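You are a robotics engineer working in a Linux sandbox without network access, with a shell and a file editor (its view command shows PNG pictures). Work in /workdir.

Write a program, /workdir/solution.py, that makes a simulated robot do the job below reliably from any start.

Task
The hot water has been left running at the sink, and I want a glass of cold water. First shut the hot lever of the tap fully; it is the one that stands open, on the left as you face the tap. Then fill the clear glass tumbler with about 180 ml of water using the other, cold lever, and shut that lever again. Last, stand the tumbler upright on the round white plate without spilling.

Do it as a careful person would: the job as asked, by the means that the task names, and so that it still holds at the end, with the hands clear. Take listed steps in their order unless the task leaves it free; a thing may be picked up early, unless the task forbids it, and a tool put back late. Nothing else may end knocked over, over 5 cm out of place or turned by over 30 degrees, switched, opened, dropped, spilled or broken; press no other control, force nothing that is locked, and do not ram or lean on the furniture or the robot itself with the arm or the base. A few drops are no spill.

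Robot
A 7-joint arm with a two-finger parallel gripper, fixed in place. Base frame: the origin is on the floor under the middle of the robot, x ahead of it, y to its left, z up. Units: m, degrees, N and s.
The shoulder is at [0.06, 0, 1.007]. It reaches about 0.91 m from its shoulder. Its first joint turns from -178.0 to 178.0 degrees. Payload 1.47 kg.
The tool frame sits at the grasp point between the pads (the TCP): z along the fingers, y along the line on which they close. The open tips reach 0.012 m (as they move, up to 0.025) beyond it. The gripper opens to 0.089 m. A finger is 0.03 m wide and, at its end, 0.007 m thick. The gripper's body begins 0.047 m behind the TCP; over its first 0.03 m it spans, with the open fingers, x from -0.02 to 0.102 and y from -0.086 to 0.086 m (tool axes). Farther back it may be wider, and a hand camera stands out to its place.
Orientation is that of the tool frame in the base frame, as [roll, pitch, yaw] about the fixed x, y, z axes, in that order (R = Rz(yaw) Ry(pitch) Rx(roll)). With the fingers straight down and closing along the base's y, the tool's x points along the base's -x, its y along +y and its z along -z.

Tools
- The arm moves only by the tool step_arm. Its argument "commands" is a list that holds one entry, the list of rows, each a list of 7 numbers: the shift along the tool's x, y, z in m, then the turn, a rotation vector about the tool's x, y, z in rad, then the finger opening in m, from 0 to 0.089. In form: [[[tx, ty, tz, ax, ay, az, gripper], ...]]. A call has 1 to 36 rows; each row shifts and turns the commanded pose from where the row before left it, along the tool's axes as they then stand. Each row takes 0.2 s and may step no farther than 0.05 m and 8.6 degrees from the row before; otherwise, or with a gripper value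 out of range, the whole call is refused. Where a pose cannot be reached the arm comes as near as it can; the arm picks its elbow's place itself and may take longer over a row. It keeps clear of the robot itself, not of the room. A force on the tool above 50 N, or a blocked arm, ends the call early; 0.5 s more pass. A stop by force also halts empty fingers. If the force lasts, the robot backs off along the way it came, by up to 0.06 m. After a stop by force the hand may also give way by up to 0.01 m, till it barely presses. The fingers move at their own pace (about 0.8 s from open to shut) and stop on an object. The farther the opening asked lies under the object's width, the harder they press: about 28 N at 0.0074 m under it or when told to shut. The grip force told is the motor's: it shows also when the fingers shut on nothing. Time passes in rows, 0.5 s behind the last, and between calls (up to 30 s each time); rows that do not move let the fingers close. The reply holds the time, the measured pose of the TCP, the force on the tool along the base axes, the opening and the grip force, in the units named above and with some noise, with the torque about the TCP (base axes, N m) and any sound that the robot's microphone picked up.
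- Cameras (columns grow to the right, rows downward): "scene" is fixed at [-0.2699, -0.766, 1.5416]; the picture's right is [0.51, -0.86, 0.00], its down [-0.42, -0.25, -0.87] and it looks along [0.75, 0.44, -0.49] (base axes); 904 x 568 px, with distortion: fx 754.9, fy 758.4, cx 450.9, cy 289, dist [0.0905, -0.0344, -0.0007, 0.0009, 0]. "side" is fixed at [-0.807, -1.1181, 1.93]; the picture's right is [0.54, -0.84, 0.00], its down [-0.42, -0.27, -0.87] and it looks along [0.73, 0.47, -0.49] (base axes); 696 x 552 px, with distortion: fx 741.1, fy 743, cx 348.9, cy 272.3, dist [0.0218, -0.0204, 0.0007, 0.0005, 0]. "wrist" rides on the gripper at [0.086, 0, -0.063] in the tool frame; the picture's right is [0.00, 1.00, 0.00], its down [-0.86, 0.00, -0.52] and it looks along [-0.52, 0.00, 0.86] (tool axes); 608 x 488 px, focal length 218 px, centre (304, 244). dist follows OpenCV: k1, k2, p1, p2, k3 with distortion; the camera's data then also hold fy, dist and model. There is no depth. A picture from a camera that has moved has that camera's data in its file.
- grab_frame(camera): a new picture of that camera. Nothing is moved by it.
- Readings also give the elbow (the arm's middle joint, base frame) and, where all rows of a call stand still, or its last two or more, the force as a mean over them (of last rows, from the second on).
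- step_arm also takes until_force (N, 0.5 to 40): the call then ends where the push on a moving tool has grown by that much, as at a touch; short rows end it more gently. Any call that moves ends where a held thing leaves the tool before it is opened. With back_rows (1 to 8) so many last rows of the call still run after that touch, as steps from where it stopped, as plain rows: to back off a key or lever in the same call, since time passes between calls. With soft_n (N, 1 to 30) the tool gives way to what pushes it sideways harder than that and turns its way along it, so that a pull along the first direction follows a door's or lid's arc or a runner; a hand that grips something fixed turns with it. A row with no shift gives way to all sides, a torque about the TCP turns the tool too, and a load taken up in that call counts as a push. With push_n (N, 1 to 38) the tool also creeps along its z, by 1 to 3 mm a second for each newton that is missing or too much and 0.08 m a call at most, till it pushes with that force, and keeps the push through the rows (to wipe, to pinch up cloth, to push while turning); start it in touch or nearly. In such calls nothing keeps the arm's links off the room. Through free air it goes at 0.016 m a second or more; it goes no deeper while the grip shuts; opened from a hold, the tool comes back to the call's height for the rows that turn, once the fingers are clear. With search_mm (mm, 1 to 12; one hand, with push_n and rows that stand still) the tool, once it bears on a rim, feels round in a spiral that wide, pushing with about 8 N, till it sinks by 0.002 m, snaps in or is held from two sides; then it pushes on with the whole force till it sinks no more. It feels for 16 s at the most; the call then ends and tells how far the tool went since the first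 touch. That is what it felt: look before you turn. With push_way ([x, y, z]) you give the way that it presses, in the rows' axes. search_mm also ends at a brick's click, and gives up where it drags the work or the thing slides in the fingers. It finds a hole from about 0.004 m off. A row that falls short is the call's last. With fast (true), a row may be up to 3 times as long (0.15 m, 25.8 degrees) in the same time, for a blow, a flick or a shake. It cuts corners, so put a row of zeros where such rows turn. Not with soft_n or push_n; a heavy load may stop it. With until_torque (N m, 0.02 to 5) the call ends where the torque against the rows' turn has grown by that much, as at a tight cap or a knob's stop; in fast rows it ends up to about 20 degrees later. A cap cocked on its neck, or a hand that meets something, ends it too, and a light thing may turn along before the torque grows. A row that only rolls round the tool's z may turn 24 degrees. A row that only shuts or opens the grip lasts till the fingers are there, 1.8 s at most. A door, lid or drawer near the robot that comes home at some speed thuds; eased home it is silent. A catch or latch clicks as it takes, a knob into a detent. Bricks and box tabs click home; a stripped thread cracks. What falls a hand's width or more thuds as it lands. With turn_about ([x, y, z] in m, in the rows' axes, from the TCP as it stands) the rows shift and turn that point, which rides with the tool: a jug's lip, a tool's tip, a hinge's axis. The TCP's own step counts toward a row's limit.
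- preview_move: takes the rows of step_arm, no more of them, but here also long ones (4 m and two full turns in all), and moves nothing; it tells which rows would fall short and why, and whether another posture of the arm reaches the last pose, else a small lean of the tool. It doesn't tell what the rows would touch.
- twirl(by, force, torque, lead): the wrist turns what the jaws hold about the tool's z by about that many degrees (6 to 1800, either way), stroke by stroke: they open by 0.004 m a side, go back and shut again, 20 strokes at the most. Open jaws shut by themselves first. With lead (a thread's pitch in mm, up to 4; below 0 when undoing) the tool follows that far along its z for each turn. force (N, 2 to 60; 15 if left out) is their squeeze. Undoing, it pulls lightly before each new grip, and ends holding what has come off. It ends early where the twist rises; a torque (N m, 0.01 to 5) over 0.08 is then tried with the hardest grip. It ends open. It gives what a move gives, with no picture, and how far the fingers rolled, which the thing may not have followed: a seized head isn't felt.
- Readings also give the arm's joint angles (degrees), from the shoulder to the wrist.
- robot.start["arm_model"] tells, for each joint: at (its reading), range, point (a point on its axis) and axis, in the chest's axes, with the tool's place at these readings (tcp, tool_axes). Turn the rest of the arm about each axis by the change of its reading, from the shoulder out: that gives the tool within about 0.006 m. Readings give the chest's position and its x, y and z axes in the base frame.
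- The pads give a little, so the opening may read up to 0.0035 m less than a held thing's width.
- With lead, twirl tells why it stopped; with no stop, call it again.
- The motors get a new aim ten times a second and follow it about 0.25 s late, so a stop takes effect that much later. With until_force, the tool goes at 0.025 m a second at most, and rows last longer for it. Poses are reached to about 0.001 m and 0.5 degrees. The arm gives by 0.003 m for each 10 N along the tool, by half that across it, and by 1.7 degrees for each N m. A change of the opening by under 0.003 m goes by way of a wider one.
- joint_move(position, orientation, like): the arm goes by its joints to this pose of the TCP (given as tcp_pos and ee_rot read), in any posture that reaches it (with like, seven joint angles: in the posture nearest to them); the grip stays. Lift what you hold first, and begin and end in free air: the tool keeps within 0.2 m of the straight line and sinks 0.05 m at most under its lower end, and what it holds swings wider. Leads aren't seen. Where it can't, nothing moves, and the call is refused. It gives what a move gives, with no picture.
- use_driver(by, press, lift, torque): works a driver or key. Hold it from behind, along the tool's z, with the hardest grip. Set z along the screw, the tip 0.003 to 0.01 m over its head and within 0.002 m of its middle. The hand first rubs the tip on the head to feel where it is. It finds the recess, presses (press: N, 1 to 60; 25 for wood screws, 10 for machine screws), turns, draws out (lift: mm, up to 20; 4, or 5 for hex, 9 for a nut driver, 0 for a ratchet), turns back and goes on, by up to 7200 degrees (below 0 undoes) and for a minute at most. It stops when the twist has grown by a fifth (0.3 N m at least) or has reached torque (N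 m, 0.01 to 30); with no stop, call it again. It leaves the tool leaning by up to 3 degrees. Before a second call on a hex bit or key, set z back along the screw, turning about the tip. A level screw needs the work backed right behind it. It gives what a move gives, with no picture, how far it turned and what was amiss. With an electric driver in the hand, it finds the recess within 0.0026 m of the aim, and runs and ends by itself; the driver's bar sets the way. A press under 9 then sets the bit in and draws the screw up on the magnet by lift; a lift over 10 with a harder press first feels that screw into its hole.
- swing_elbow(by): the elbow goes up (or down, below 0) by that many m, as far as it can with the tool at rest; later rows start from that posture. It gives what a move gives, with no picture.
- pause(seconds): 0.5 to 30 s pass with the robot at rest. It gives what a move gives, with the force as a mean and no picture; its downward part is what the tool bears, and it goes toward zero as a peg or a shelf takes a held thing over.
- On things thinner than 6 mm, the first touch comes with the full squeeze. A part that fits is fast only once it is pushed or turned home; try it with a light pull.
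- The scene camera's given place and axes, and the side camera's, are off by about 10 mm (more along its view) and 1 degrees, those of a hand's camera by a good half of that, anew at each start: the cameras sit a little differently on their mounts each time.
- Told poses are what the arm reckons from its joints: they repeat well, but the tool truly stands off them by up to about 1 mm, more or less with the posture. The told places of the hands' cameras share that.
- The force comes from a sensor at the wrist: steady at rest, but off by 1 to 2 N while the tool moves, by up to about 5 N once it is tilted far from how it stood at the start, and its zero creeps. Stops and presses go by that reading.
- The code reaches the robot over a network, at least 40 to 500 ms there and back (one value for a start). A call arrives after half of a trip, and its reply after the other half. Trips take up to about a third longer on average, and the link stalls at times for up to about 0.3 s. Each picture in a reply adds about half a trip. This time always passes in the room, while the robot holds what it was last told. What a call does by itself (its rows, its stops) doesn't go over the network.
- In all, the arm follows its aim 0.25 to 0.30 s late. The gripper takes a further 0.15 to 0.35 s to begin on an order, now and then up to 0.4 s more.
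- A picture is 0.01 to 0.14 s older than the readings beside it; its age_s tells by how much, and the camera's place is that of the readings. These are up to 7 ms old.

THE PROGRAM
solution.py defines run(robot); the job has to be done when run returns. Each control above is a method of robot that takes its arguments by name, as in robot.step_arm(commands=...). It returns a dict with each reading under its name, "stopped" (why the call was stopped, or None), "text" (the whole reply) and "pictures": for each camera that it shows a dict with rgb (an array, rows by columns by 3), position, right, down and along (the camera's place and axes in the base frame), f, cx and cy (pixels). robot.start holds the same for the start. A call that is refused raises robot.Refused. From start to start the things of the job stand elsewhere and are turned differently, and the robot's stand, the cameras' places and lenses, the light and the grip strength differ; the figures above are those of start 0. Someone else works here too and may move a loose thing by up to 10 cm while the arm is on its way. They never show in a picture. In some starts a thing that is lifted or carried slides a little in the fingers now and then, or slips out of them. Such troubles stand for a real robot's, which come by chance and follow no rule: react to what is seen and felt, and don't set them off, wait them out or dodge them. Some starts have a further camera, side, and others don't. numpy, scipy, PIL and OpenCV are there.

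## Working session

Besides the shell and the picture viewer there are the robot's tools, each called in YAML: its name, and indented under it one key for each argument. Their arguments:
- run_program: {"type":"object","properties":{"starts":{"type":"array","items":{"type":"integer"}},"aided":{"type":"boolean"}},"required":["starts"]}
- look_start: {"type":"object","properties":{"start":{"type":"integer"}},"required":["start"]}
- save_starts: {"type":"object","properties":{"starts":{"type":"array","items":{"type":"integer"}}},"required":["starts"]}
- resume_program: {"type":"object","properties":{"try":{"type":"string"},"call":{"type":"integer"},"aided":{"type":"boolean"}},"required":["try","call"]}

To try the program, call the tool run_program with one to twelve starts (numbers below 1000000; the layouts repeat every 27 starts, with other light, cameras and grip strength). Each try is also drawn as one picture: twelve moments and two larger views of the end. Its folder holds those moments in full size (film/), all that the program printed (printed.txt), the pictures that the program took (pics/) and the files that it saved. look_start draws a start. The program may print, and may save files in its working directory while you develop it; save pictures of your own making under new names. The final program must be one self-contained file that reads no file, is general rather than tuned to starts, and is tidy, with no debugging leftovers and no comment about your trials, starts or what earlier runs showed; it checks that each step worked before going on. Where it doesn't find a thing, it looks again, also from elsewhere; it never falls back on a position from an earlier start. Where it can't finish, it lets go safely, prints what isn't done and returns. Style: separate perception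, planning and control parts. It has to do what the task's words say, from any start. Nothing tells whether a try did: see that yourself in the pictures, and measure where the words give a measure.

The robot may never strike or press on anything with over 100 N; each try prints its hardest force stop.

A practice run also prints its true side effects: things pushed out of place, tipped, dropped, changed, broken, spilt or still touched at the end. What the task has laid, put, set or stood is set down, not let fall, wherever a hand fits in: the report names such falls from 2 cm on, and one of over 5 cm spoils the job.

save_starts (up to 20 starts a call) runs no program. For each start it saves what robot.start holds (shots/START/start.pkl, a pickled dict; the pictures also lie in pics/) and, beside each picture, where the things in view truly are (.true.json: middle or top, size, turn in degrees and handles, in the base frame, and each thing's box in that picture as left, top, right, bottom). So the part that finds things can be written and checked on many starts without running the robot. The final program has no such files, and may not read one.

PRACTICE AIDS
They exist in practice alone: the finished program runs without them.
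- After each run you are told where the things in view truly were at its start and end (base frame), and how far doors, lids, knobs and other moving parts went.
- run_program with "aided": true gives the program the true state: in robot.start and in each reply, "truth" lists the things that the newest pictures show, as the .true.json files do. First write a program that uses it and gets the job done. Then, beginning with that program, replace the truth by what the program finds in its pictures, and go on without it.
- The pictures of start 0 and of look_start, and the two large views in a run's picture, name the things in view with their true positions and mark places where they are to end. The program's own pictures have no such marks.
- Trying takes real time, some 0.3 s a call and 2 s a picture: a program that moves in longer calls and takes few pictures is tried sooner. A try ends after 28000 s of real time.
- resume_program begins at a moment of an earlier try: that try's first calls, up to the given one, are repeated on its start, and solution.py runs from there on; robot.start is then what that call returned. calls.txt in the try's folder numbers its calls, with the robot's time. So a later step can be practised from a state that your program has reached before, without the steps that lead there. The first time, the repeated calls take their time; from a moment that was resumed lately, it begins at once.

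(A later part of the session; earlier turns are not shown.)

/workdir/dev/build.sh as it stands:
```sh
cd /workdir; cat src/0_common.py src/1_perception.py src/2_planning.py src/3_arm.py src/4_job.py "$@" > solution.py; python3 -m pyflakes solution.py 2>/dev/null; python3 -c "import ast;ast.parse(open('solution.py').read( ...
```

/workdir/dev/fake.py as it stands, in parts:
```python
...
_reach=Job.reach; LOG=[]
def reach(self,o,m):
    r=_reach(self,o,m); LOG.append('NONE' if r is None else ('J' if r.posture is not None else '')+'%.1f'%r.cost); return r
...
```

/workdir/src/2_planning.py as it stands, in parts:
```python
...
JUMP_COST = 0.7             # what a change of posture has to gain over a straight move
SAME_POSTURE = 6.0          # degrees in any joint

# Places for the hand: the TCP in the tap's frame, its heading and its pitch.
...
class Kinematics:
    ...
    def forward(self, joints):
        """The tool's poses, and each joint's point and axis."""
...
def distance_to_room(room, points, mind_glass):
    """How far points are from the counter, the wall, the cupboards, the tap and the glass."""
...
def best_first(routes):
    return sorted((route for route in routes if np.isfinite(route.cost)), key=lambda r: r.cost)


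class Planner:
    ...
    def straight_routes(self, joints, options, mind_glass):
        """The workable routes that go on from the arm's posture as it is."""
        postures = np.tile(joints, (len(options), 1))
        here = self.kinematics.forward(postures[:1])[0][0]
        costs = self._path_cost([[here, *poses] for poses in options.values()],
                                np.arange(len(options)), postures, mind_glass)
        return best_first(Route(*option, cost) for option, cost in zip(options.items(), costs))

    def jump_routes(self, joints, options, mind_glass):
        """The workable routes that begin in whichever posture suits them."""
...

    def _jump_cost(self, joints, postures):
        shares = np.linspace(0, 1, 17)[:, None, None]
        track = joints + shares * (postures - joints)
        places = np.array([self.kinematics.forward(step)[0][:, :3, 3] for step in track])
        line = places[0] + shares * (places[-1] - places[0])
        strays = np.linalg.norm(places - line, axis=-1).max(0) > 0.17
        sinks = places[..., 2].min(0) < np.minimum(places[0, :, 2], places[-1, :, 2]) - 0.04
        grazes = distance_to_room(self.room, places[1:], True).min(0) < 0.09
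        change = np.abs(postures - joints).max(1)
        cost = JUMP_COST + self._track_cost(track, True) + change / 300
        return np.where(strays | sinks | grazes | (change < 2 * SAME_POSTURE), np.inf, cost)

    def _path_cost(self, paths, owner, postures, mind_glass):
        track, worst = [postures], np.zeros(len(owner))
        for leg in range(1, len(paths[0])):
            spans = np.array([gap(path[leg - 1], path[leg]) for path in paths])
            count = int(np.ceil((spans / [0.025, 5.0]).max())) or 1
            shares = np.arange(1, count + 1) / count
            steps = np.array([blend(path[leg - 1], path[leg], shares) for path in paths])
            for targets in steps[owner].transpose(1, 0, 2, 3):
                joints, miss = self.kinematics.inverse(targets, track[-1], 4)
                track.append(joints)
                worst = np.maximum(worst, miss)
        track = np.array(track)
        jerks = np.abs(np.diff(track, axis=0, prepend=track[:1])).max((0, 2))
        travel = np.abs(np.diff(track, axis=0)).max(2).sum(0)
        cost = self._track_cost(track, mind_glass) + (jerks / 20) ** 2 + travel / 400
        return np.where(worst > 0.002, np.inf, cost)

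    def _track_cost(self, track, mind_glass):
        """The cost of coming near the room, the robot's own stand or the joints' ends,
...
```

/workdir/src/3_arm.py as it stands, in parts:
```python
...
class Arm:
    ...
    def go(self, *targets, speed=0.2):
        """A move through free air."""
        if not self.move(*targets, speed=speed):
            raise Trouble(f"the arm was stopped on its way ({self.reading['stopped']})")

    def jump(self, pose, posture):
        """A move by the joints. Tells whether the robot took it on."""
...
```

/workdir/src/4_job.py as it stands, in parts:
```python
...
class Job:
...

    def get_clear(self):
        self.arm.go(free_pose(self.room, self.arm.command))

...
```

```bash
cd /workdir && python3 - <<'EOF'
p='src/2_planning.py'; s=open(p).read()
old=s[s.index('    def _jump_cost'):s.index('    def _path_cost')]
new='''    def hops(self, joints, route):
        """A route's jump as poses with postures, so near each other that the arm keeps its way."""
        count = int(np.ceil(np.abs(route.posture - joints).max() / LONGEST_HOP))
        postures = np.linspace(joints, route.posture, count + 1)[1:]
        return zip([*self.kinematics.forward(postures)[0][:-1], route.poses[0]], postures)

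    def _jump_cost(self, joints, postures):
        track = np.linspace(joints, postures, 25)
        places = np.array([self.kinematics.forward(step)[0][:, :3, 3] for step in track[1:]])
        grazes = distance_to_room(self.room, places, True).min(0) < 0.09
        change = np.abs(postures - joints).max(1)
        cost = JUMP_COST + self._track_cost(track, True) + change / 300
        return np.where(grazes | (change < 2 * SAME_POSTURE), np.inf, cost)

'''
s=s.replace(old,new)
s=s.replace('''        cost = self._track_cost(track, mind_glass) + (jerks / 20) ** 2 + travel / 400
''','''        wrist_bent_back = track[-1, :, 5] < 0
        cost = (self._track_cost(track, mind_glass) + (jerks / 20) ** 2 + travel / 400
                + 3 * wrist_bent_back)
''')
s=s.replace("SAME_POSTURE = 6.0          # degrees in any joint\n","SAME_POSTURE, LONGEST_HOP = 6.0, 70.0           # degrees in any joint\n")
open(p,'w').write(s)

p='src/4_job.py'; s=open(p).read()
old=s[s.index('    def reach(self'):s.index('    def get_clear')]
new='''    def jump(self, route):
        """Goes to a route's first pose by the joints. Tells whether that went as planned."""
        arm = self.arm
        return all(arm.jump(pose, posture) and np.abs(arm.joints() - posture).max() < SAME_POSTURE
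                   for pose, posture in self.planner.hops(arm.joints(), route))

    def reach(self, options, mind_glass):
        """Goes to the first pose of the option that suits best. Gives its route, or None.

        A jump can be refused or end in another posture; then the routes are weighed anew.
        """
        arm, planner = self.arm, self.planner
        for jumps_left in (4, 3, 2, 1, 0):
            joints = arm.joints()
            routes = planner.straight_routes(joints, options, mind_glass)[:1]
            if jumps_left:
                routes += planner.jump_routes(joints, options, mind_glass)[:8]
            for route in best_first(routes):
                if route.posture is None:
                    arm.go(route.poses[0])
                    return route
                if self.jump(route):
                    return route
                if np.abs(arm.joints() - joints).max() > 1:
                    break
            else:
                break
        return None

'''
s=s.replace(old,new)
open(p,'w').write(s)
EOF
awk 'length>100' src/*.py; cd dev; (timeout 560 python3 fake.py 0 1 2 3 4 5 23 24 34 37 > /tmp/a.txt 2>&1 &) ; timeout 560 python3 fake.py 6 14 16 18 21 15 9 20 10 31; sleep 8; cat /tmp/a.txt
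```

```text
6 J1.3 1.4 0.1 0.2 2.7 0.3 0.6 J1.4 1.5 J1.5 0.9 0.8 | t 303 calls 124 pics 35 cpu 13 vol 178 {'arm': (0.019, 39), 'fing': (0.047, 52), 'stand': (0.026, 237), 'elb': (0.056, 14), 'lim': (0.069, 52), '-jerk': (-0.136, 38), '-miss': (-0.0, 303)}
14 0.3 0.7 0.1 0.3 2.1 0.7 1.1 0.7 1.3 2.2 0.7 0.6 | t 292 calls 120 pics 34 cpu 15 vol 178 {'-jerk': (-0.126, 246), '-miss': (-0.0, 291), 'arm': (0.02, 161), 'fing': (0.036, 51), 'stand': (0.053, 4), 'elb': (0.059, 224), 'lim': (0.243, 1)}
16 0.5 0.6 0.2 J1.1 2.2 0.6 1.3 J1.3 J2.2 J2.8 J1.4 0.6 | t 299 calls 124 pics 35 cpu 13 vol 178 {'-jerk': (-0.126, 55), '-miss': (-0.0, 299), 'arm': (0.02, 164), 'fing': (0.036, 51), 'stand': (0.04, 34), 'elb': (0.087, 76), 'lim': (0.184, 255)}
18 J1.0 0.5 0.1 0.9 2.4 J1.1 0.8 0.8 1.5 J1.8 0.5 1.7 | t 306 calls 126 pics 36 cpu 15 vol 178 {'arm': (0.02, 161), 'fing': (0.036, 49), 'stand': (0.029, 91), 'elb': (0.087, 24), 'lim': (0.288, 146), '-jerk': (-0.129, 53), '-miss': (-0.0, 306)}
21 0.3 0.6 0.2 0.6 2.3 0.7 0.6 0.6 1.5 0.8 J1.4 J1.6 | t 301 calls 122 pics 34 cpu 14 vol 178 {'-jerk': (-0.194, 36), '-miss': (-0.0, 301), 'arm': (0.02, 165), 'fing': (0.047, 233), 'stand': (0.039, 239), 'elb': (0.143, 48), 'lim': (0.286, 260)}
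15 0.4 0.6 0.2 0.4 2.2 0.7 0.6 0.6 1.4 J1.6 0.7 0.7 | t 297 calls 118 pics 34 cpu 15 vol 178 {'-jerk': (-0.223, 38), '-miss': (-0.0, 297), 'arm': (0.02, 166), 'fing': (0.055, 52), 'stand': (0.034, 238), 'elb': (0.181, 52), 'lim': (0.16, 1)}
9 J1.2 0.6 0.1 0.2 J2.8 J1.1 1.2 0.8 J2.1 2.2 0.5 0.6 | t 303 calls 125 pics 35 cpu 14 vol 178 {'arm': (0.019, 38), 'fing': (0.047, 51), 'stand': (0.023, 210), 'elb': (0.104, 77), 'lim': (0.283, 187), '-jerk': (-0.147, 36), '-miss': (-0.0, 303)}
20 0.4 0.7 0.1 0.3 J2.7 J1.1 1.0 0.7 1.4 1.8 0.6 0.7 | t 295 calls 120 pics 35 cpu 15 vol 178 {'-jerk': (-0.133, 94), '-miss': (-0.0, 294), 'arm': (0.02, 157), 'fing': (0.036, 49), 'stand': (0.048, 199), 'elb': (0.066, 220), 'lim': (0.274, 164)}
10 0.5 0.6 0.1 0.3 2.6 0.5 J1.4 0.6 1.4 0.9 0.6 0.9 | t 303 calls 119 pics 34 cpu 15 vol 178 {'-jerk': (-0.236, 38), '-miss': (-0.0, 303), 'arm': (0.02, 167), 'fing': (0.047, 233), 'stand': (0.04, 94), 'elb': (0.143, 293), 'lim': (0.172, 43)}
31 0.4 0.6 0.1 0.4 2.1 J1.4 0.8 J1.5 1.4 J1.9 J1.3 0.7 | t 291 calls 121 pics 34 cpu 12 vol 178 {'-jerk': (-0.194, 38), '-miss': (-0.0, 291), 'arm': (0.02, 162), 'fing': (0.047, 226), 'stand': (0.036, 38), 'elb': (0.129, 226), 'lim': (0.13, 85)}
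0 0.3 0.6 0.1 0.9 J2.9 1.0 1.4 0.7 1.5 J2.9 0.8 0.8 | t 299 calls 123 pics 35 cpu 15 vol 178 {'-jerk': (-0.147, 35), '-miss': (-0.0, 299), 'arm': (0.019, 37), 'fing': (0.042, 74), 'stand': (0.006, 201), 'elb': (0.072, 74), 'lim': (0.164, 201)}
1 0.3 0.6 0.1 0.5 J2.8 1.1 1.0 0.6 J2.2 J1.5 J1.4 0.7 | t 295 calls 119 pics 34 cpu 14 vol 178 {'-jerk': (-0.152, 36), '-miss': (-0.0, 295), 'arm': (0.02, 165), 'fing': (0.038, 74), 'stand': (0.048, 240), 'elb': (0.086, 62), 'lim': (0.259, 90)}
2 0.3 0.7 0.1 0.4 J2.8 J1.1 1.0 0.7 1.4 1.8 0.6 0.6 | t 290 calls 118 pics 34 cpu 14 vol 178 {'-jerk': (-0.132, 95), '-miss': (-0.0, 289), 'arm': (0.02, 158), 'fing': (0.036, 50), 'stand': (0.036, 14), 'elb': (0.066, 220), 'lim': (0.274, 164)}
3 0.2 0.7 0.1 J1.1 2.9 1.0 1.7 0.6 1.3 J2.0 J1.5 0.7 | t 297 calls 122 pics 34 cpu 15 vol 178 {'-jerk': (-0.127, 11), '-miss': (-0.0, 297), 'arm': (0.014, 37), 'fing': (0.042, 75), 'stand': (0.037, 99), 'elb': (0.078, 74), 'lim': (0.056, 74)}
4 0.4 0.6 0.1 0.4 2.0 J1.4 0.8 J1.5 1.4 J1.9 J1.3 0.7 | t 292 calls 121 pics 34 cpu 12 vol 178 {'-jerk': (-0.171, 38), '-miss': (-0.0, 291), 'arm': (0.02, 163), 'fing': (0.047, 226), 'stand': (0.034, 38), 'elb': (0.129, 226), 'lim': (0.131, 88)}
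5 0.3 0.7 0.1 0.5 J3.3 0.4 1.1 0.6 1.5 NONE J1.1 0.7 J1.4 1.0 | t 307 calls 124 pics 35 cpu 15 vol 178 {'-jerk': (-0.233, 35), '-miss': (-0.0, 306), 'arm': (0.02, 164), 'fing': (0.049, 73), 'stand': (0.038, 247), 'elb': (0.14, 298), 'lim': (0.082, 74)}
23 J1.2 0.6 0.2 J1.1 J3.0 J1.2 0.8 J1.4 1.5 J2.2 J1.4 0.8 | t 286 calls 122 pics 34 cpu 11 vol 178 {'arm': (0.02, 155), 'fing': (0.036, 47), 'stand': (0.034, 2), 'elb': (0.123, 217), 'lim': (0.141, 202), '-jerk': (-0.129, 51), '-miss': (-0.0, 286)}
24 J1.3 0.6 0.2 J1.1 2.4 J1.2 0.6 J1.3 1.4 J1.6 J1.2 0.7 | t 302 calls 125 pics 34 cpu 13 vol 178 {'arm': (0.02, 167), 'fing': (0.055, 234), 'stand': (0.035, 21), 'elb': (0.183, 292), 'lim': (0.243, 41), '-jerk': (-0.248, 38), '-miss': (-0.0, 302)}
34 J1.1 0.7 0.1 0.5 2.5 J1.2 0.7 J1.3 1.4 J2.0 J1.4 0.6 | t 298 calls 126 pics 35 cpu 14 vol 178 {'arm': (0.02, 157), 'fing': (0.036, 51), 'stand': (0.03, 197), 'elb': (0.139, 26), 'lim': (0.135, 197), '-jerk': (-0.217, 54), '-miss': (-0.0, 298)}
37 0.3 0.6 0.1 0.3 2.6 0.6 0.7 0.7 1.4 0.9 0.6 0.9 | t 301 calls 118 pics 34 cpu 15 vol 178 {'-jerk': (-0.267, 38), '-miss': (-0.0, 301), 'arm': (0.02, 166), 'fing': (0.047, 232), 'stand': (0.039, 245), 'elb': (0.144, 291), 'lim': (0.282, 40)}
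```

save_starts:
  starts: [100,101,102,103,104,105,106,107,108,109,110,111,112,113,114,115,116,117,118,119]

```text
shots/100: start.pkl, pics/000_scene.true.json, pics/000_wrist.true.json, pics/000_side.true.json
shots/101: start.pkl, pics/000_scene.true.json, pics/000_wrist.true.json, pics/000_side.true.json
shots/102: start.pkl, pics/000_scene.true.json, pics/000_wrist.true.json, pics/000_side.true.json
shots/103: start.pkl, pics/000_scene.true.json, pics/000_wrist.true.json, pics/000_side.true.json
shots/104: start.pkl, pics/000_scene.true.json, pics/000_wrist.true.json, pics/000_side.true.json
shots/105: start.pkl, pics/000_scene.true.json, pics/000_wrist.true.json, pics/000_side.true.json
shots/106: start.pkl, pics/000_scene.true.json, pics/000_wrist.true.json, pics/000_side.true.json
shots/107: start.pkl, pics/000_scene.true.json, pics/000_wrist.true.json, pics/000_side.true.json
shots/108: start.pkl, pics/000_scene.true.json, pics/000_wrist.true.json, pics/000_side.true.json
shots/109: start.pkl, pics/000_scene.true.json, pics/000_wrist.true.json, pics/000_side.true.json
shots/110: start.pkl, pics/000_scene.true.json, pics/000_wrist.true.json, pics/000_side.true.json
shots/111: start.pkl, pics/000_scene.true.json, pics/000_wrist.true.json, pics/000_side.true.json
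shots/112: start.pkl, pics/000_scene.true.json, pics/000_wrist.true.json, pics/000_side.true.json
shots/113: start.pkl, pics/000_scene.true.json, pics/000_wrist.true.json, pics/000_side.true.json
shots/114: start.pkl, pics/000_scene.true.json, pics/000_wrist.true.json, pics/000_side.true.json
shots/115: start.pkl, pics/000_scene.true.json, pics/000_wrist.true.json, pics/000_side.true.json
shots/116: start.pkl, pics/000_scene.true.json, pics/000_wrist.true.json, pics/000_side.true.json
shots/117: start.pkl, pics/000_scene.true.json, pics/000_wrist.true.json, pics/000_side.true.json
shots/118: start.pkl, pics/000_scene.true.json, pics/000_wrist.true.json, pics/000_side.true.json
shots/119: start.pkl, pics/000_scene.true.json, pics/000_wrist.true.json, pics/000_side.true.json
```

```bash
cd /workdir && ls && ls src dev && wc -l src/*
```

```text
dev
pics
runs
shots
solution.py
src
start0
v
dev:
avg.py
ba.py
base.py
best.pkl
build.sh
cheat.py
collect.py
e1.py
e2.py
e3.py
fake.py
fit.pkl
kin.py
lg.py
lib.py
lv.npy
mkcal.py
plantest.py
pm.py
refcal.pkl
refcal.py
slip1.py
src_ctx3
t_coarse.py
t_crop.py
t_crop2.py
t_crop3.py
t_fit.py
t_gate.py
t_gate2.py
t_glass.py
t_held.py
t_hot.py
t_hot2.py
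t_hot3.py
t_hot4.py
t_hot5.py
t_j.py
t_j2.py
t_j3.py
t_j4.py
t_j5.py
t_lev.py
t_ov.py
t_ov2.py
t_tube.py
t_tube2.py
t_z.py
top.py
tune.py
util.py
wrap.py

src:
0_common.py
1_perception.py
2_planning.py
3_arm.py
4_job.py
  143 src/0_common.py
  449 src/1_perception.py
  392 src/2_planning.py
   89 src/3_arm.py
  437 src/4_job.py
 1510 total
```

```bash
cd /workdir && cat src/0_common.py src/1_perception.py
```

```text
"""Shut the hot lever, draw 180 ml of cold water into the tumbler and stand it on the plate.

With one hand the tumbler is dipped under a gentle stream, left on the counter while the
cold lever is shut, and then carried to the plate.

Poses are 4 x 4 matrices in the base frame. The tap's frame has its origin on the floor
under the riser, x towards the wall and y to the left as one faces the tap.
"""
from dataclasses import dataclass, field
from itertools import product

import cv2
import numpy as np
from scipy.ndimage import gaussian_filter1d, map_coordinates
from scipy.optimize import least_squares
from scipy.spatial.transform import Rotation

UP = np.array([0.0, 0.0, 1.0])


class Trouble(Exception):
    """A step could not be done."""


# ======================================================================================
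# Geometry, and the shapes of the things
# ======================================================================================

WORKTOP = 0.914                                   # height of the counter
DECK = 0.916                                      # height of the sink's rim
SINK_RIM = (-0.458, 0.049, -0.492, 0.328)         # x from, x to, y from, y to (tap's frame)
BASINS = ((-0.420, -0.052, -0.066, 0.288), (-0.420, -0.052, -0.452, -0.091))
COUNTER_FRONT, COUNTER_CORNER, WALL = -0.480, 0.585, 0.100

HOT, COLD = 1, -1                                 # the side of the tap that a lever is on
LEVER_AXIS_HEIGHT = 0.966
LEVER_HANDLE, LEVER_LENGTH = 0.066, 0.086
ROD_RADII = (0.0045, 0.0065)                      # at a lever's root and at its tip
SPOUT_REACH, SPOUT_RADIUS, OUTLET_HEIGHT = 0.191, 0.011, 1.086

GLASS_RADIUS, GLASS_HEIGHT = 0.0385, 0.092
RIM_RADIUS, RIM_HEIGHT = 0.0391, 0.0913           # the glass's dark lip
FLOOR_RADIUS, FLOOR_HEIGHT = 0.0332, 0.0125       # its floor inside
MOUTH_RADIUS = 0.0380                             # inside, at the top
PLATE_RADIUS, PLATE_RIM_HEIGHT, PLATE_WELL_HEIGHT = 0.100, 0.020, 0.006


def unit(v):
    return v / np.maximum(np.linalg.norm(v, axis=-1, keepdims=True), 1e-12)


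def pose_of(position=(0, 0, 0), rotation=np.eye(3)):
    pose = np.eye(4)
    pose[:3, :3], pose[:3, 3] = rotation, position
    return pose


def turn(vector):
    return Rotation.from_rotvec(vector).as_matrix()


def yawed(x, y, yaw, z=0.0):
    return pose_of((x, y, z), turn(yaw * UP))


def apply(pose, points):
    return np.asarray(points, float) @ pose[:3, :3].T + pose[:3, 3]


def shifted(pose, by):
    return pose_of(pose[:3, 3] + by, pose[:3, :3])


def backed(pose, distance):
    """The pose drawn back along the fingers."""
    return shifted(pose, -distance * pose[:3, 2])


def level_ahead(pose):
    return unit(pose[:3, 2] * [1, 1, 0])


def gap(a, b):
    """The shift (m) and the turn (degrees) between two poses."""
    angle = Rotation.from_matrix(a[:3, :3].T @ b[:3, :3]).magnitude()
    return np.linalg.norm(b[:3, 3] - a[:3, 3]), np.degrees(angle)


def blend(a, b, shares):
    """Poses on the straight way from a to b."""
    shares = np.asarray(shares, float)[:, None]
    vector = Rotation.from_matrix(a[:3, :3].T @ b[:3, :3]).as_rotvec()
    poses = np.tile(np.eye(4), (len(shares), 1, 1))
    poses[:, :3, :3] = a[:3, :3] @ turn(shares * vector)
    poses[:, :3, 3] = a[:3, 3] + shares * (b[:3, 3] - a[:3, 3])
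    return poses


def lever_point(side, angle, radius):
    """Points on a lever's rod in the tap's frame; angle is 0 degrees when it is shut."""
    angle, radius = np.broadcast_arrays(np.radians(angle), radius)
    splay = 0.072 + 0.12 * (radius - LEVER_HANDLE)
    return np.stack([-radius * np.sin(angle), side * splay,
                     LEVER_AXIS_HEIGHT + radius * np.cos(angle)], -1)


def spout_line(swivel):
    """The middle line of the gooseneck in the tap's frame, from the riser to the outlet."""
    bend, arc = SPOUT_REACH / 2, np.linspace(0, np.pi, 37)
    out = np.r_[np.zeros(9), bend * (1 - np.cos(arc)), np.full(2, SPOUT_REACH)]
    height = np.r_[np.linspace(1.012, 1.094, 9), 1.102 + bend * np.sin(arc), 1.094, OUTLET_HEIGHT]
    swivel = np.radians(swivel)
    return np.stack([-out * np.cos(swivel), -out * np.sin(swivel), height], -1)


@dataclass
class Room:
    """What has been found so far; None for what has not. Glass and plate are given by feet."""
    tap: np.ndarray
    swivel: float = 0.0
    levers: dict = field(default_factory=lambda: {HOT: None, COLD: None})
    glass: np.ndarray = None
    home: np.ndarray = None           # where the glass stood at first
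    plate: np.ndarray = None

    def local(self, points):
        return apply(np.linalg.inv(self.tap), points)

    def outlet(self):
        return apply(self.tap, spout_line(self.swivel)[-1])

    def from_plate(self, points):
        """The level distance from the plate's edge, below 0 over the plate."""
        if self.plate is None:
            return np.full(np.shape(points)[:-1], np.inf)
        return np.linalg.norm((points - self.plate)[..., :2], axis=-1) - PLATE_RADIUS

    def ground(self, points):
        """The places under points where a glass would stand: on the counter or in the plate."""
        places = np.array(points, float)
        places[..., 2] = WORKTOP + PLATE_WELL_HEIGHT * (self.from_plate(places) < 0)
        return places

# ======================================================================================
# Perception
# ======================================================================================

NOTHING, FINGERS, ROOM = range(3)


class View:
    """A picture and its camera. For the hand's camera also the tool's pose and opening."""

    def __init__(self, picture, tool=None, opening=None):
        self.lens, self.tool, self.opening = picture, tool, opening
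        smooth = cv2.GaussianBlur(picture["rgb"].astype(np.float32), (0, 0), 0.6)
        self.image = np.log(smooth + 0.15 * smooth.mean())      # contrasts, whatever the light
        axes = np.stack([picture["right"], picture["down"], picture["along"]], 1)
        self.told = pose_of(picture["position"], Rotation.from_matrix(axes).as_matrix())
        self.remount(np.eye(4))

    def remount(self, mount):
        """Corrects the camera's told pose, and marks what each pixel shows."""
        self.pose = self.told @ mount
        self.shows = np.full(self.image.shape[:2], ROOM, np.float32)
        if self.tool is None:
            return
        inner, tip = self.opening / 2 - 0.003, 0.030 - 0.17 * self.opening
        corners = np.array([(x, y, z) for x in (-0.018, 0.018) for y, z in (
            (inner, tip), (inner + 0.013, tip), (inner + 0.028, tip - 0.045),
            (inner - 0.003, tip - 0.045), (0.086, -0.04))])
        for side in (1, -1):
            pixels = self.project(apply(self.tool, corners * (1, side, 1)))
            cv2.fillConvexPoly(self.shows, cv2.convexHull(pixels.astype(np.int32)), FINGERS)
        self.shows[int(self.project(apply(self.tool, (0.03, 0, -0.0495)))[1]):] = NOTHING

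    def scale(self, point):
        """Pixels to the metre at that point."""
        return self.lens["f"] / np.linalg.norm(point - self.pose[:3, 3])

    def project(self, points, pose=None):
        """The pixels of points; far off the picture for those behind the camera."""
        x, y, z = np.moveaxis(apply(np.linalg.inv(self.pose if pose is None else pose), points),
                              -1, 0)
        x, y = x / np.maximum(z, 1e-6), y / np.maximum(z, 1e-6)
        if "dist" in self.lens:
            k1, k2, p1, p2, k3 = self.lens["dist"]
            r2 = np.minimum(x * x + y * y, 1.0)
            gain = 1 + r2 * (k1 + r2 * (k2 + r2 * k3))
            x, y = (x * gain + 2 * p1 * x * y + p2 * (r2 + 2 * x * x),
                    y * gain + 2 * p2 * x * y + p1 * (r2 + 2 * y * y))
        lens = self.lens
        pixels = [lens["f"] * x + lens["cx"], lens.get("fy", lens["f"]) * y + lens["cy"]]
        return np.clip(np.stack(pixels, -1), -1e4, 1e4)

    def sample(self, pixels, over=ROOM):
        """The colours at pixels, and whether these show the room (or else the fingers)."""
        shape, count = pixels.shape[:-1], pixels.size // 2
        grid = np.resize(pixels.astype(np.float32), (count // 1024 + 1, 1024, 2))
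        colours = cv2.remap(self.image, grid, None, cv2.INTER_LINEAR,
                            borderMode=cv2.BORDER_REPLICATE).reshape(-1, 3)
        clear = cv2.remap(self.shows, grid, None, cv2.INTER_NEAREST).ravel() >= over
        return colours[:count].reshape(*shape, 3), clear[:count].reshape(shape)

    def from_above(self, frame, xs, ys, height):
        """The picture redrawn on a level grid (rows along x) of a frame."""
        x, y = np.meshgrid(xs, ys, indexing="ij")
        return self.sample(self.project(apply(frame, np.stack([x, y, 0 * x + height], -1))))

    def profiles(self, outline, reach, over):
        """Colours across an outline, from its outside to its inside.

        Gives the outline's pixels, its normals in the picture, the offsets along these,
        the colours there, and which profiles are in clear view.
        """
        pixels = self.project(outline.points)
        along = unit(self.project(outline.points + 1e-4 * outline.along) - pixels)
        inward = self.project(outline.points + 1e-4 * outline.inward) - pixels
        normals = unit(inward - np.sum(inward * along, 1, keepdims=True) * along)
        offsets = np.arange(-reach - 4, reach + 4.1, 0.5)
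        colours, clear = self.sample(
            pixels[:, None, None] + offsets[:, None, None] * normals[:, None, None]
            + np.arange(-2, 3)[:, None] * along[:, None, None], over)
        return pixels, normals, offsets, colours.mean(2), clear.all((1, 2))

    def trace(self, outline, reach, response, over=ROOM):
        """Where an outline's edge really lies in the picture, within reach (pixels)."""
        pixels, normals, offsets, colours, clear = self.profiles(outline, reach, over)
        strength = response(colours)
        near = np.where(np.abs(offsets) <= reach, np.exp(-0.5 * (offsets / reach) ** 2), 0)
        best = np.clip(np.argmax(strength * near, 1), 1, len(offsets) - 2)
        before, peak, after = (strength[np.arange(len(best)), best + i] for i in (-1, 0, 1))
        between = np.clip(0.5 * (before - after) / np.minimum(before - 2 * peak + after, -1e-6),
                          -1, 1)
        shifts = offsets[best] + 0.5 * between
        weights = np.clip(peak / 0.04, 0, 1) * clear
        return Trace(pixels + shifts[:, None] * normals, normals, weights, np.mean(clear))


@dataclass
class Outline:
    """Points on an edge, with its direction and the direction to its inside."""
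    points: np.ndarray
    along: np.ndarray
    inward: np.ndarray

    def placed(self, pose):
        rotation = pose[:3, :3].T
        return Outline(apply(pose, self.points), self.along @ rotation, self.inward @ rotation)

    def __add__(self, other):
        return Outline(np.vstack([self.points, other.points]), np.vstack([self.along, other.along]),
                       np.vstack([self.inward, other.inward]))


@dataclass
class Trace:
    """Pixels found on an edge, its normals, how distinct it is (0 to 1), and the share in view."""
    pixels: np.ndarray
    normals: np.ndarray
    weights: np.ndarray
    in_view: float

    def misses(self, pixels):
        return self.weights * np.sum((pixels - self.pixels) * self.normals, 1)

    def support(self, pixels, within):
        """The share of the outline that lies on a distinct edge. A third of it may be hidden."""
        close = np.abs(np.sum((pixels - self.pixels) * self.normals, 1)) < within
        return np.mean(self.weights * close) / max(self.in_view, 0.67)


def slope(profiles):
    return 2 * gaussian_filter1d(profiles, 1.2, axis=1, order=1)


def darker_inside(colours):
    return -slope(colours.mean(2))


def whiter_inside(colours):
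    return slope(colours[..., 2])


def any_change(colours):
    return np.linalg.norm(slope(colours), axis=2) / np.sqrt(3)


def blueness(colours):
    return colours[..., 1:].mean(-1) - colours[..., 0]


def bluer_inside(colours):
    return 2 * slope(blueness(colours))


def dark_line(scale):
    """The response to the glass's lip, as thick as it looks at that scale."""
    width = np.hypot(2.0, 0.0014 * scale)
    return lambda colours: 1.6 * width ** 2 * gaussian_filter1d(colours.mean(2), width, 1, order=2)


def segment(start, end, inward, count):
    points = np.linspace(start, end, count)
    return Outline(points, np.tile(unit(points[-1] - points[0]), (count, 1)),
                   np.tile(np.array(inward, float), (count, 1)))


def circle(radius, height, count=72, first=0.0, last=360.0, centre=(0, 0)):
    angles = np.radians(first + (last - first) * (np.arange(count) + 0.5) / count)
    outward = np.stack([np.cos(angles), np.sin(angles), 0 * angles], 1)
    return Outline((*centre, height) + radius * outward, np.cross(UP, outward), -outward)


def rounded_box(box, corner, height, spacing=0.012):
    x0, x1, y0, y1 = np.add(box, (corner, -corner, corner, -corner))
    centres = np.array([(x1, y1), (x0, y1), (x0, y0), (x1, y0), (x1, y1)])
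    parts = []
    for quarter, (here, there) in enumerate(zip(centres, centres[1:])):
        parts.append(circle(corner, height, int(1.6 * corner / spacing),
                            90 * quarter, 90 * quarter + 90, here))
        outward = turn(np.pi / 2 * quarter * UP)[:, 1]
        parts.append(segment((*here, height) + corner * outward,
                             (*there, height) + corner * outward, -outward,
                             int(np.linalg.norm(there - here) / spacing)))
    return sum(parts[1:], parts[0])


def finger_outline(opening):
    """The edges of the open fingers that the hand's camera sees against the room."""
    parts = []
    for side in (1, -1):
        pad, back = side * opening / 2, side * (opening / 2 + 0.0075)
        edge = pad + side * 0.0009
        parts += [segment((0.010, edge, 0.012), (-0.009, edge, 0.012), (0, side, 0), 10),
                  segment((-0.014, pad, 0.006), (-0.014, pad, -0.018), (0, side, 0), 10),
                  segment((0.015, back, 0.010), (0.015, back, 0.002), (0, -side, 0), 5),
                  segment((0.015, pad + side * 0.0025, 0.0106),
                          (0.015, back - side * 0.0025, 0.0106), (0, 0, -1), 3)]
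    return sum(parts[1:], parts[0])


BASIN_EDGES = rounded_box(BASINS[0], 0.05, WORKTOP) + rounded_box(BASINS[1], 0.05, WORKTOP)
RIM_EDGE = rounded_box(SINK_RIM, 0.02, (WORKTOP + DECK) / 2)
COUNTER_EDGE = segment((COUNTER_FRONT, SINK_RIM[2], WORKTOP),
                       (COUNTER_FRONT, COUNTER_CORNER, WORKTOP), (-1, 0, 0), 80)


def find_sink(views):
    """The tap's frame to a few centimetres, and by what factor it beats any other place.

    The pictures are laid on the counter's plane, and the sink's outline is tried wherever
    the robot could face it and reach the tap.
    """
    cell, half = 0.006, 128
    xs, ys = np.arange(-0.8, 1.9, cell), np.arange(-1.8, 1.8, cell)
    slopes, seen = 0, 0
    for view in views:
        colours, clear = view.from_above(np.eye(4), xs, ys, WORKTOP)
        shade = cv2.GaussianBlur(colours.mean(2), (0, 0), 1.0)
        clear = cv2.erode(clear.astype(np.float32), np.ones((5, 5)))
        gradient = np.stack(np.gradient(shade), -1) * clear[..., None]
        slopes = slopes + gradient / (np.linalg.norm(gradient, axis=-1, keepdims=True) + 0.04)
        seen = seen + clear
    slopes = cv2.GaussianBlur(slopes / np.sqrt(np.maximum(seen, 1))[..., None], (0, 0), 1.5)
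    x, y = np.meshgrid(xs[half:-half], ys[half:-half], indexing="ij")
    yaws, scores = np.radians(np.arange(-75, 75.1, 1.5)), []
    for yaw in yaws:
        outline = (BASIN_EDGES + RIM_EDGE + COUNTER_EDGE).placed(yawed(0, 0, yaw))
        template = np.zeros((2 * half + 1, 2 * half + 1, 2), np.float32)
        rows, columns = np.round(outline.points[:, :2] / cell).astype(int).T + half
        np.add.at(template, (rows, columns), -outline.inward[:, :2])
        before_counter = x * np.cos(yaw) + y * np.sin(yaw) > -COUNTER_FRONT
        scores.append(cv2.matchTemplate(slopes.astype(np.float32), template, cv2.TM_CCORR)
                      * (before_counter & (np.hypot(x, y) < 1.1)))
    scores = np.array(scores)
    turned, row, column = np.unravel_index(np.argmax(scores), scores.shape)
    elsewhere = np.hypot(x - x[row, column], y - y[row, column]) > 0.15
    return (yawed(x[row, column], y[row, column], yaws[turned]),
            scores.max() / max(scores[:, elsewhere].max(), 1e-6))


def fit_sink(views, tap, mount, reaches):
    """Refines the tap's frame and the hand camera's mount together.

    The sink's edges and the fingers' have to fit in all the hand's pictures. Also gives the
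    support for the basins in the best of them.
    """
    def unpack(x):
        return tap @ yawed(*x[:3]), pose_of(x[3:6], turn(x[6:9]))

    spread = np.r_[0.05, 0.05, 0.1, np.full(3, 0.008), np.full(3, 0.012)]
    x = np.r_[0, 0, 0, mount[:3, 3], Rotation.from_matrix(mount[:3, :3]).as_rotvec()]
    for reach in reaches:
        frame, mount = unpack(x)
        room_edges, hand_edges = [], []
        for view in views:
            view.remount(mount)
            for outline, response in ((BASIN_EDGES, darker_inside), (RIM_EDGE, any_change)):
                trace = view.trace(outline.placed(frame), reach, response)
                room_edges.append((view, outline, trace))
            if view.opening > 0.087:
                fingers = finger_outline(view.opening).placed(view.tool)
                trace = view.trace(fingers, 2 * reach, darker_inside, NOTHING)
                hand_edges.append((view, fingers, trace))

        def misses(x):
            frame, mount = unpack(x)
            return np.concatenate(
                [trace.misses(view.project(apply(frame, outline.points), view.told @ mount))
                 for view, outline, trace in room_edges]
                + [0.5 * trace.misses(view.project(outline.points, view.told @ mount))
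                   for view, outline, trace in hand_edges] + [x / spread])

        x = least_squares(misses, x, loss="cauchy", f_scale=reach / 4, x_scale=spread,
                          max_nfev=8).x
    frame, mount = unpack(x)
    for view in views:
        view.remount(mount)
    return frame, mount, max(trace.support(view.project(apply(frame, outline.points)), 1.5)
                             for view, outline, trace in room_edges if outline is BASIN_EDGES)


def ring_colours(view, centres, radius, band, over):
    """Colours just outside, on and just inside level circles; and where these are in view."""
    ring = circle(1.0, 0.0, 36).points
    pixels = [view.project(centres[:, None] + (radius + step) * ring) for step in (band, 0, -band)]
    colours, clear = zip(*(view.sample(part, over) for part in pixels))
    return colours, np.all(clear, 0)


def rim_evidence(view, centres, over=ROOM):
    """How much of a thin dark ring there is round each centre (0 to 1)."""
    band = 0.0015 + 1.7 / view.scale(centres.mean(0))
    colours, clear = ring_colours(view, centres, RIM_RADIUS, band, over)
    outer, on, inner = (c.mean(2) for c in colours)
    return np.mean(clear * np.clip((np.minimum(outer, inner) - on) / 0.06, 0, 1), 1)


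def disc_evidence(view, centres):
    """How much of a white disc's edge there is round each centre (0 to 1)."""
    (outer, _, inner), clear = ring_colours(view, centres, PLATE_RADIUS, 0.008, ROOM)
    return np.mean(clear * np.clip((inner - outer)[..., 2] / 0.15, -1, 1), 1)


def counter_grid(room, step, near=None):
    """Places on the counter where a thing could stand: all, or those round a last known one."""
    if near is None:
        x, y = np.meshgrid(np.arange(-0.48, WALL, step), np.arange(-0.8, 0.95, step))
    else:
        x, y = np.meshgrid(*(c + np.arange(-0.13, 0.13, step) for c in room.local(near)[:2]))
    x0, x1, y0, y1 = *BASINS[0][:2], BASINS[1][2], BASINS[0][3]
    keep = ~((x0 < x) & (x < x1) & (y0 < y) & (y < y1))
    return apply(room.tap, np.stack([x[keep], y[keep], np.full(keep.sum(), WORKTOP)], 1))


def fit_round_thing(view, feet, scores, outline, response, reach):
    """Fits an outline at the likeliest feet. Gives the best foot and its support."""
    found = []
    for _ in range(4):
        foot = first = feet[np.argmax(scores)]
        scores = np.where(np.linalg.norm(feet - first, axis=1) < 0.02, -1, scores)
        for within in (reach, 2.5):
            trace = view.trace(outline.placed(pose_of(foot)), within, response)
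            shift = least_squares(
                lambda x: np.r_[trace.misses(view.project(outline.points + foot + (*x, 0))), x],
                np.zeros(2), loss="cauchy", x_scale=0.001).x
            foot = foot + (*shift, 0)
        found.append((trace.support(view.project(outline.points + foot), 1.2), foot))
    support, foot = max(found, key=lambda entry: entry[0])
    return foot, support


GLASS_RIM = circle(RIM_RADIUS, RIM_HEIGHT)
PLATE_EDGE = circle(PLATE_RADIUS, PLATE_RIM_HEIGHT, 90)


def find_glass(view, room, near=None):
    """The foot of the glass as it stands on the counter or the plate, or None."""
    feet = room.ground(counter_grid(room, 0.003 if near is None else 0.002, near))
    if not len(feet):
        return None
    scores = rim_evidence(view, feet + RIM_HEIGHT * UP)
    lip = dark_line(view.scale(feet[np.argmax(scores)] + RIM_HEIGHT * UP))
    foot, support = fit_round_thing(view, feet, scores, GLASS_RIM, lip, 4)
    distinct = rim_evidence(view, foot[None] + RIM_HEIGHT * UP)[0] > 0.45
    return foot if support > 0.6 and distinct else None


def find_plate(view, room, near=None):
    """The point of the counter under the plate's middle, or None."""
    feet = counter_grid(room, 0.005, near)
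    scores = disc_evidence(view, feet + PLATE_RIM_HEIGHT * UP)
    foot, support = fit_round_thing(view, feet, scores, PLATE_EDGE, whiter_inside, 7)
    return foot if support > 0.7 else None


def fit_held_glass(view, centre):
    """Fits the pose of the glass to a ring about that centre. Also gives its support."""
    def posed(x):
        axes = turn(x[3] * view.tool[:3, 1] + x[4] * level_ahead(view.tool))
        return pose_of(centre + x[:3] - RIM_HEIGHT * axes[:, 2], axes)

    def pixels(x):
        return view.project(apply(posed(x), GLASS_RIM.points))

    x, spread, scale = np.zeros(5), np.array([0.005, 0.005, 0.005, 0.03, 0.005]), view.scale(centre)
    for reach in (0.0025 * scale, 0.0015 * scale):
        trace = view.trace(GLASS_RIM.placed(posed(x)), reach, dark_line(scale), FINGERS)
        x = least_squares(lambda x: np.r_[trace.misses(pixels(x)), x / spread], x,
                          loss="cauchy", x_scale=spread, max_nfev=15).x
    return posed(x), trace.support(pixels(x), 0.0007 * scale)


def find_held_glass(view):
    """The glass's pose between the fingers, wherever it has slid to; None if it is not there.

    The highest good ring is the lip; the water's edge makes a lower one.
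    """
    for top in np.arange(0.032, -0.03, -0.012):
        forward, up = np.mgrid[-0.015:0.025:0.001, top - 0.012:top:0.001].reshape(2, -1, 1)
        centres = view.tool[:3, 3] + forward * level_ahead(view.tool) + up * UP
        likeliest = centres[np.argmax(rim_evidence(view, centres, FINGERS))]
        glass, support = fit_held_glass(view, likeliest)
        if support > 0.75:
            return glass
    return None


def inner_radius(height):
    return np.interp(height, (FLOOR_HEIGHT, GLASS_HEIGHT), (FLOOR_RADIUS, MOUTH_RADIUS))


def water_volume(view, glass):
    """The millilitres in the held glass, from the bluish edge of the water; None if none shows."""
    ahead = level_ahead(view.tool)
    heights, forward = np.mgrid[FLOOR_HEIGHT + 0.004:GLASS_HEIGHT - 0.005:0.001,
                                -0.003:0.0031:0.001].reshape(2, -1, 1)
    (outer, _, inner), clear = ring_colours(view, apply(glass, heights * UP) + forward * ahead,
                                            inner_radius(heights)[..., None], 0.001, FINGERS)
    best = np.argmax(np.mean(clear * np.clip(blueness(inner - outer), -0.05, 0.05), 1))

    def edge(x):
        return circle(inner_radius(x[2]), 0.0).placed(
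            pose_of(apply(glass, x[2] * UP) + (*x[:2], 0)))

    x = np.r_[forward[best] * ahead[:2], heights[best]]
    for reach in (3, 2):
        trace = view.trace(edge(x), reach, bluer_inside, FINGERS)
        x = least_squares(lambda x: trace.misses(view.project(edge(x).points)), x,
                          loss="cauchy", x_scale=0.001, max_nfev=15).x
    low, high = FLOOR_RADIUS, inner_radius(x[2])
    volume = 1e6 * np.pi / 3 * (x[2] - FLOOR_HEIGHT) * (low ** 2 + low * high + high ** 2)
    return volume if trace.support(view.project(edge(x).points), 1.0) > 0.72 else None


def across_tube(view, lines, radius, offsets):
    """Colours across tubes with these middle lines, at offsets that count in radii."""
    aside = radius * unit(np.cross(np.gradient(lines, axis=-2), lines - view.pose[:3, 3]))
    points = lines[..., None, :] + aside[..., None, :] * np.reshape(offsets, (-1, 1))
    colours, clear = view.sample(view.project(points))
    return colours, clear.all(-1)


def find_lever(view, room, side):
    """A lever's angle, or None. The view has to be from the other side of the tap.

    From there the rod stands against a plain ground, and its underside is a dark band.
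    """
    angles, radii = np.arange(-6, 86, 0.5), np.linspace(0.03, LEVER_LENGTH - 0.006, 20)
    rods = apply(room.tap, lever_point(side, angles[:, None], radii))
    thickness = np.interp(radii, (0.02, LEVER_LENGTH), ROD_RADII)[:, None]
    colours, clear = across_tube(view, rods, side * thickness, (-1.3, 0.65, 1.7))
    over, band, under = np.moveaxis(colours.mean(-1), -1, 0)
    scores = np.mean(clear * (np.minimum(over, under) - band), 1)
    return angles[np.argmax(scores)] if scores.max() > 0.2 else None


def find_swivel(views, room):
    """How far the spout is swung round, from the streaks that its chrome shows; or None."""
    angles, offsets = np.arange(-60.0, 60.1), np.linspace(-2.2, 2.2, 23)
    middles = np.abs(offsets[1:] + offsets[:-1]) / 2
    spouts = apply(room.tap, [spout_line(angle)[24:] for angle in angles])
    scores = 0
    for view in views:
        colours, clear = across_tube(view, spouts, SPOUT_RADIUS, offsets)
        streaks = np.linalg.norm(np.diff(colours, axis=-2), axis=-1)
        streaks = streaks / (streaks + 0.1)
        inside, outside = streaks[..., middles < 1], streaks[..., middles > 1.2]
        scores = scores + np.mean(clear * (inside.mean(-1) - outside.mean(-1)), 1)
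    return angles[np.argmax(scores)] if scores.max() > 0.2 else None
```

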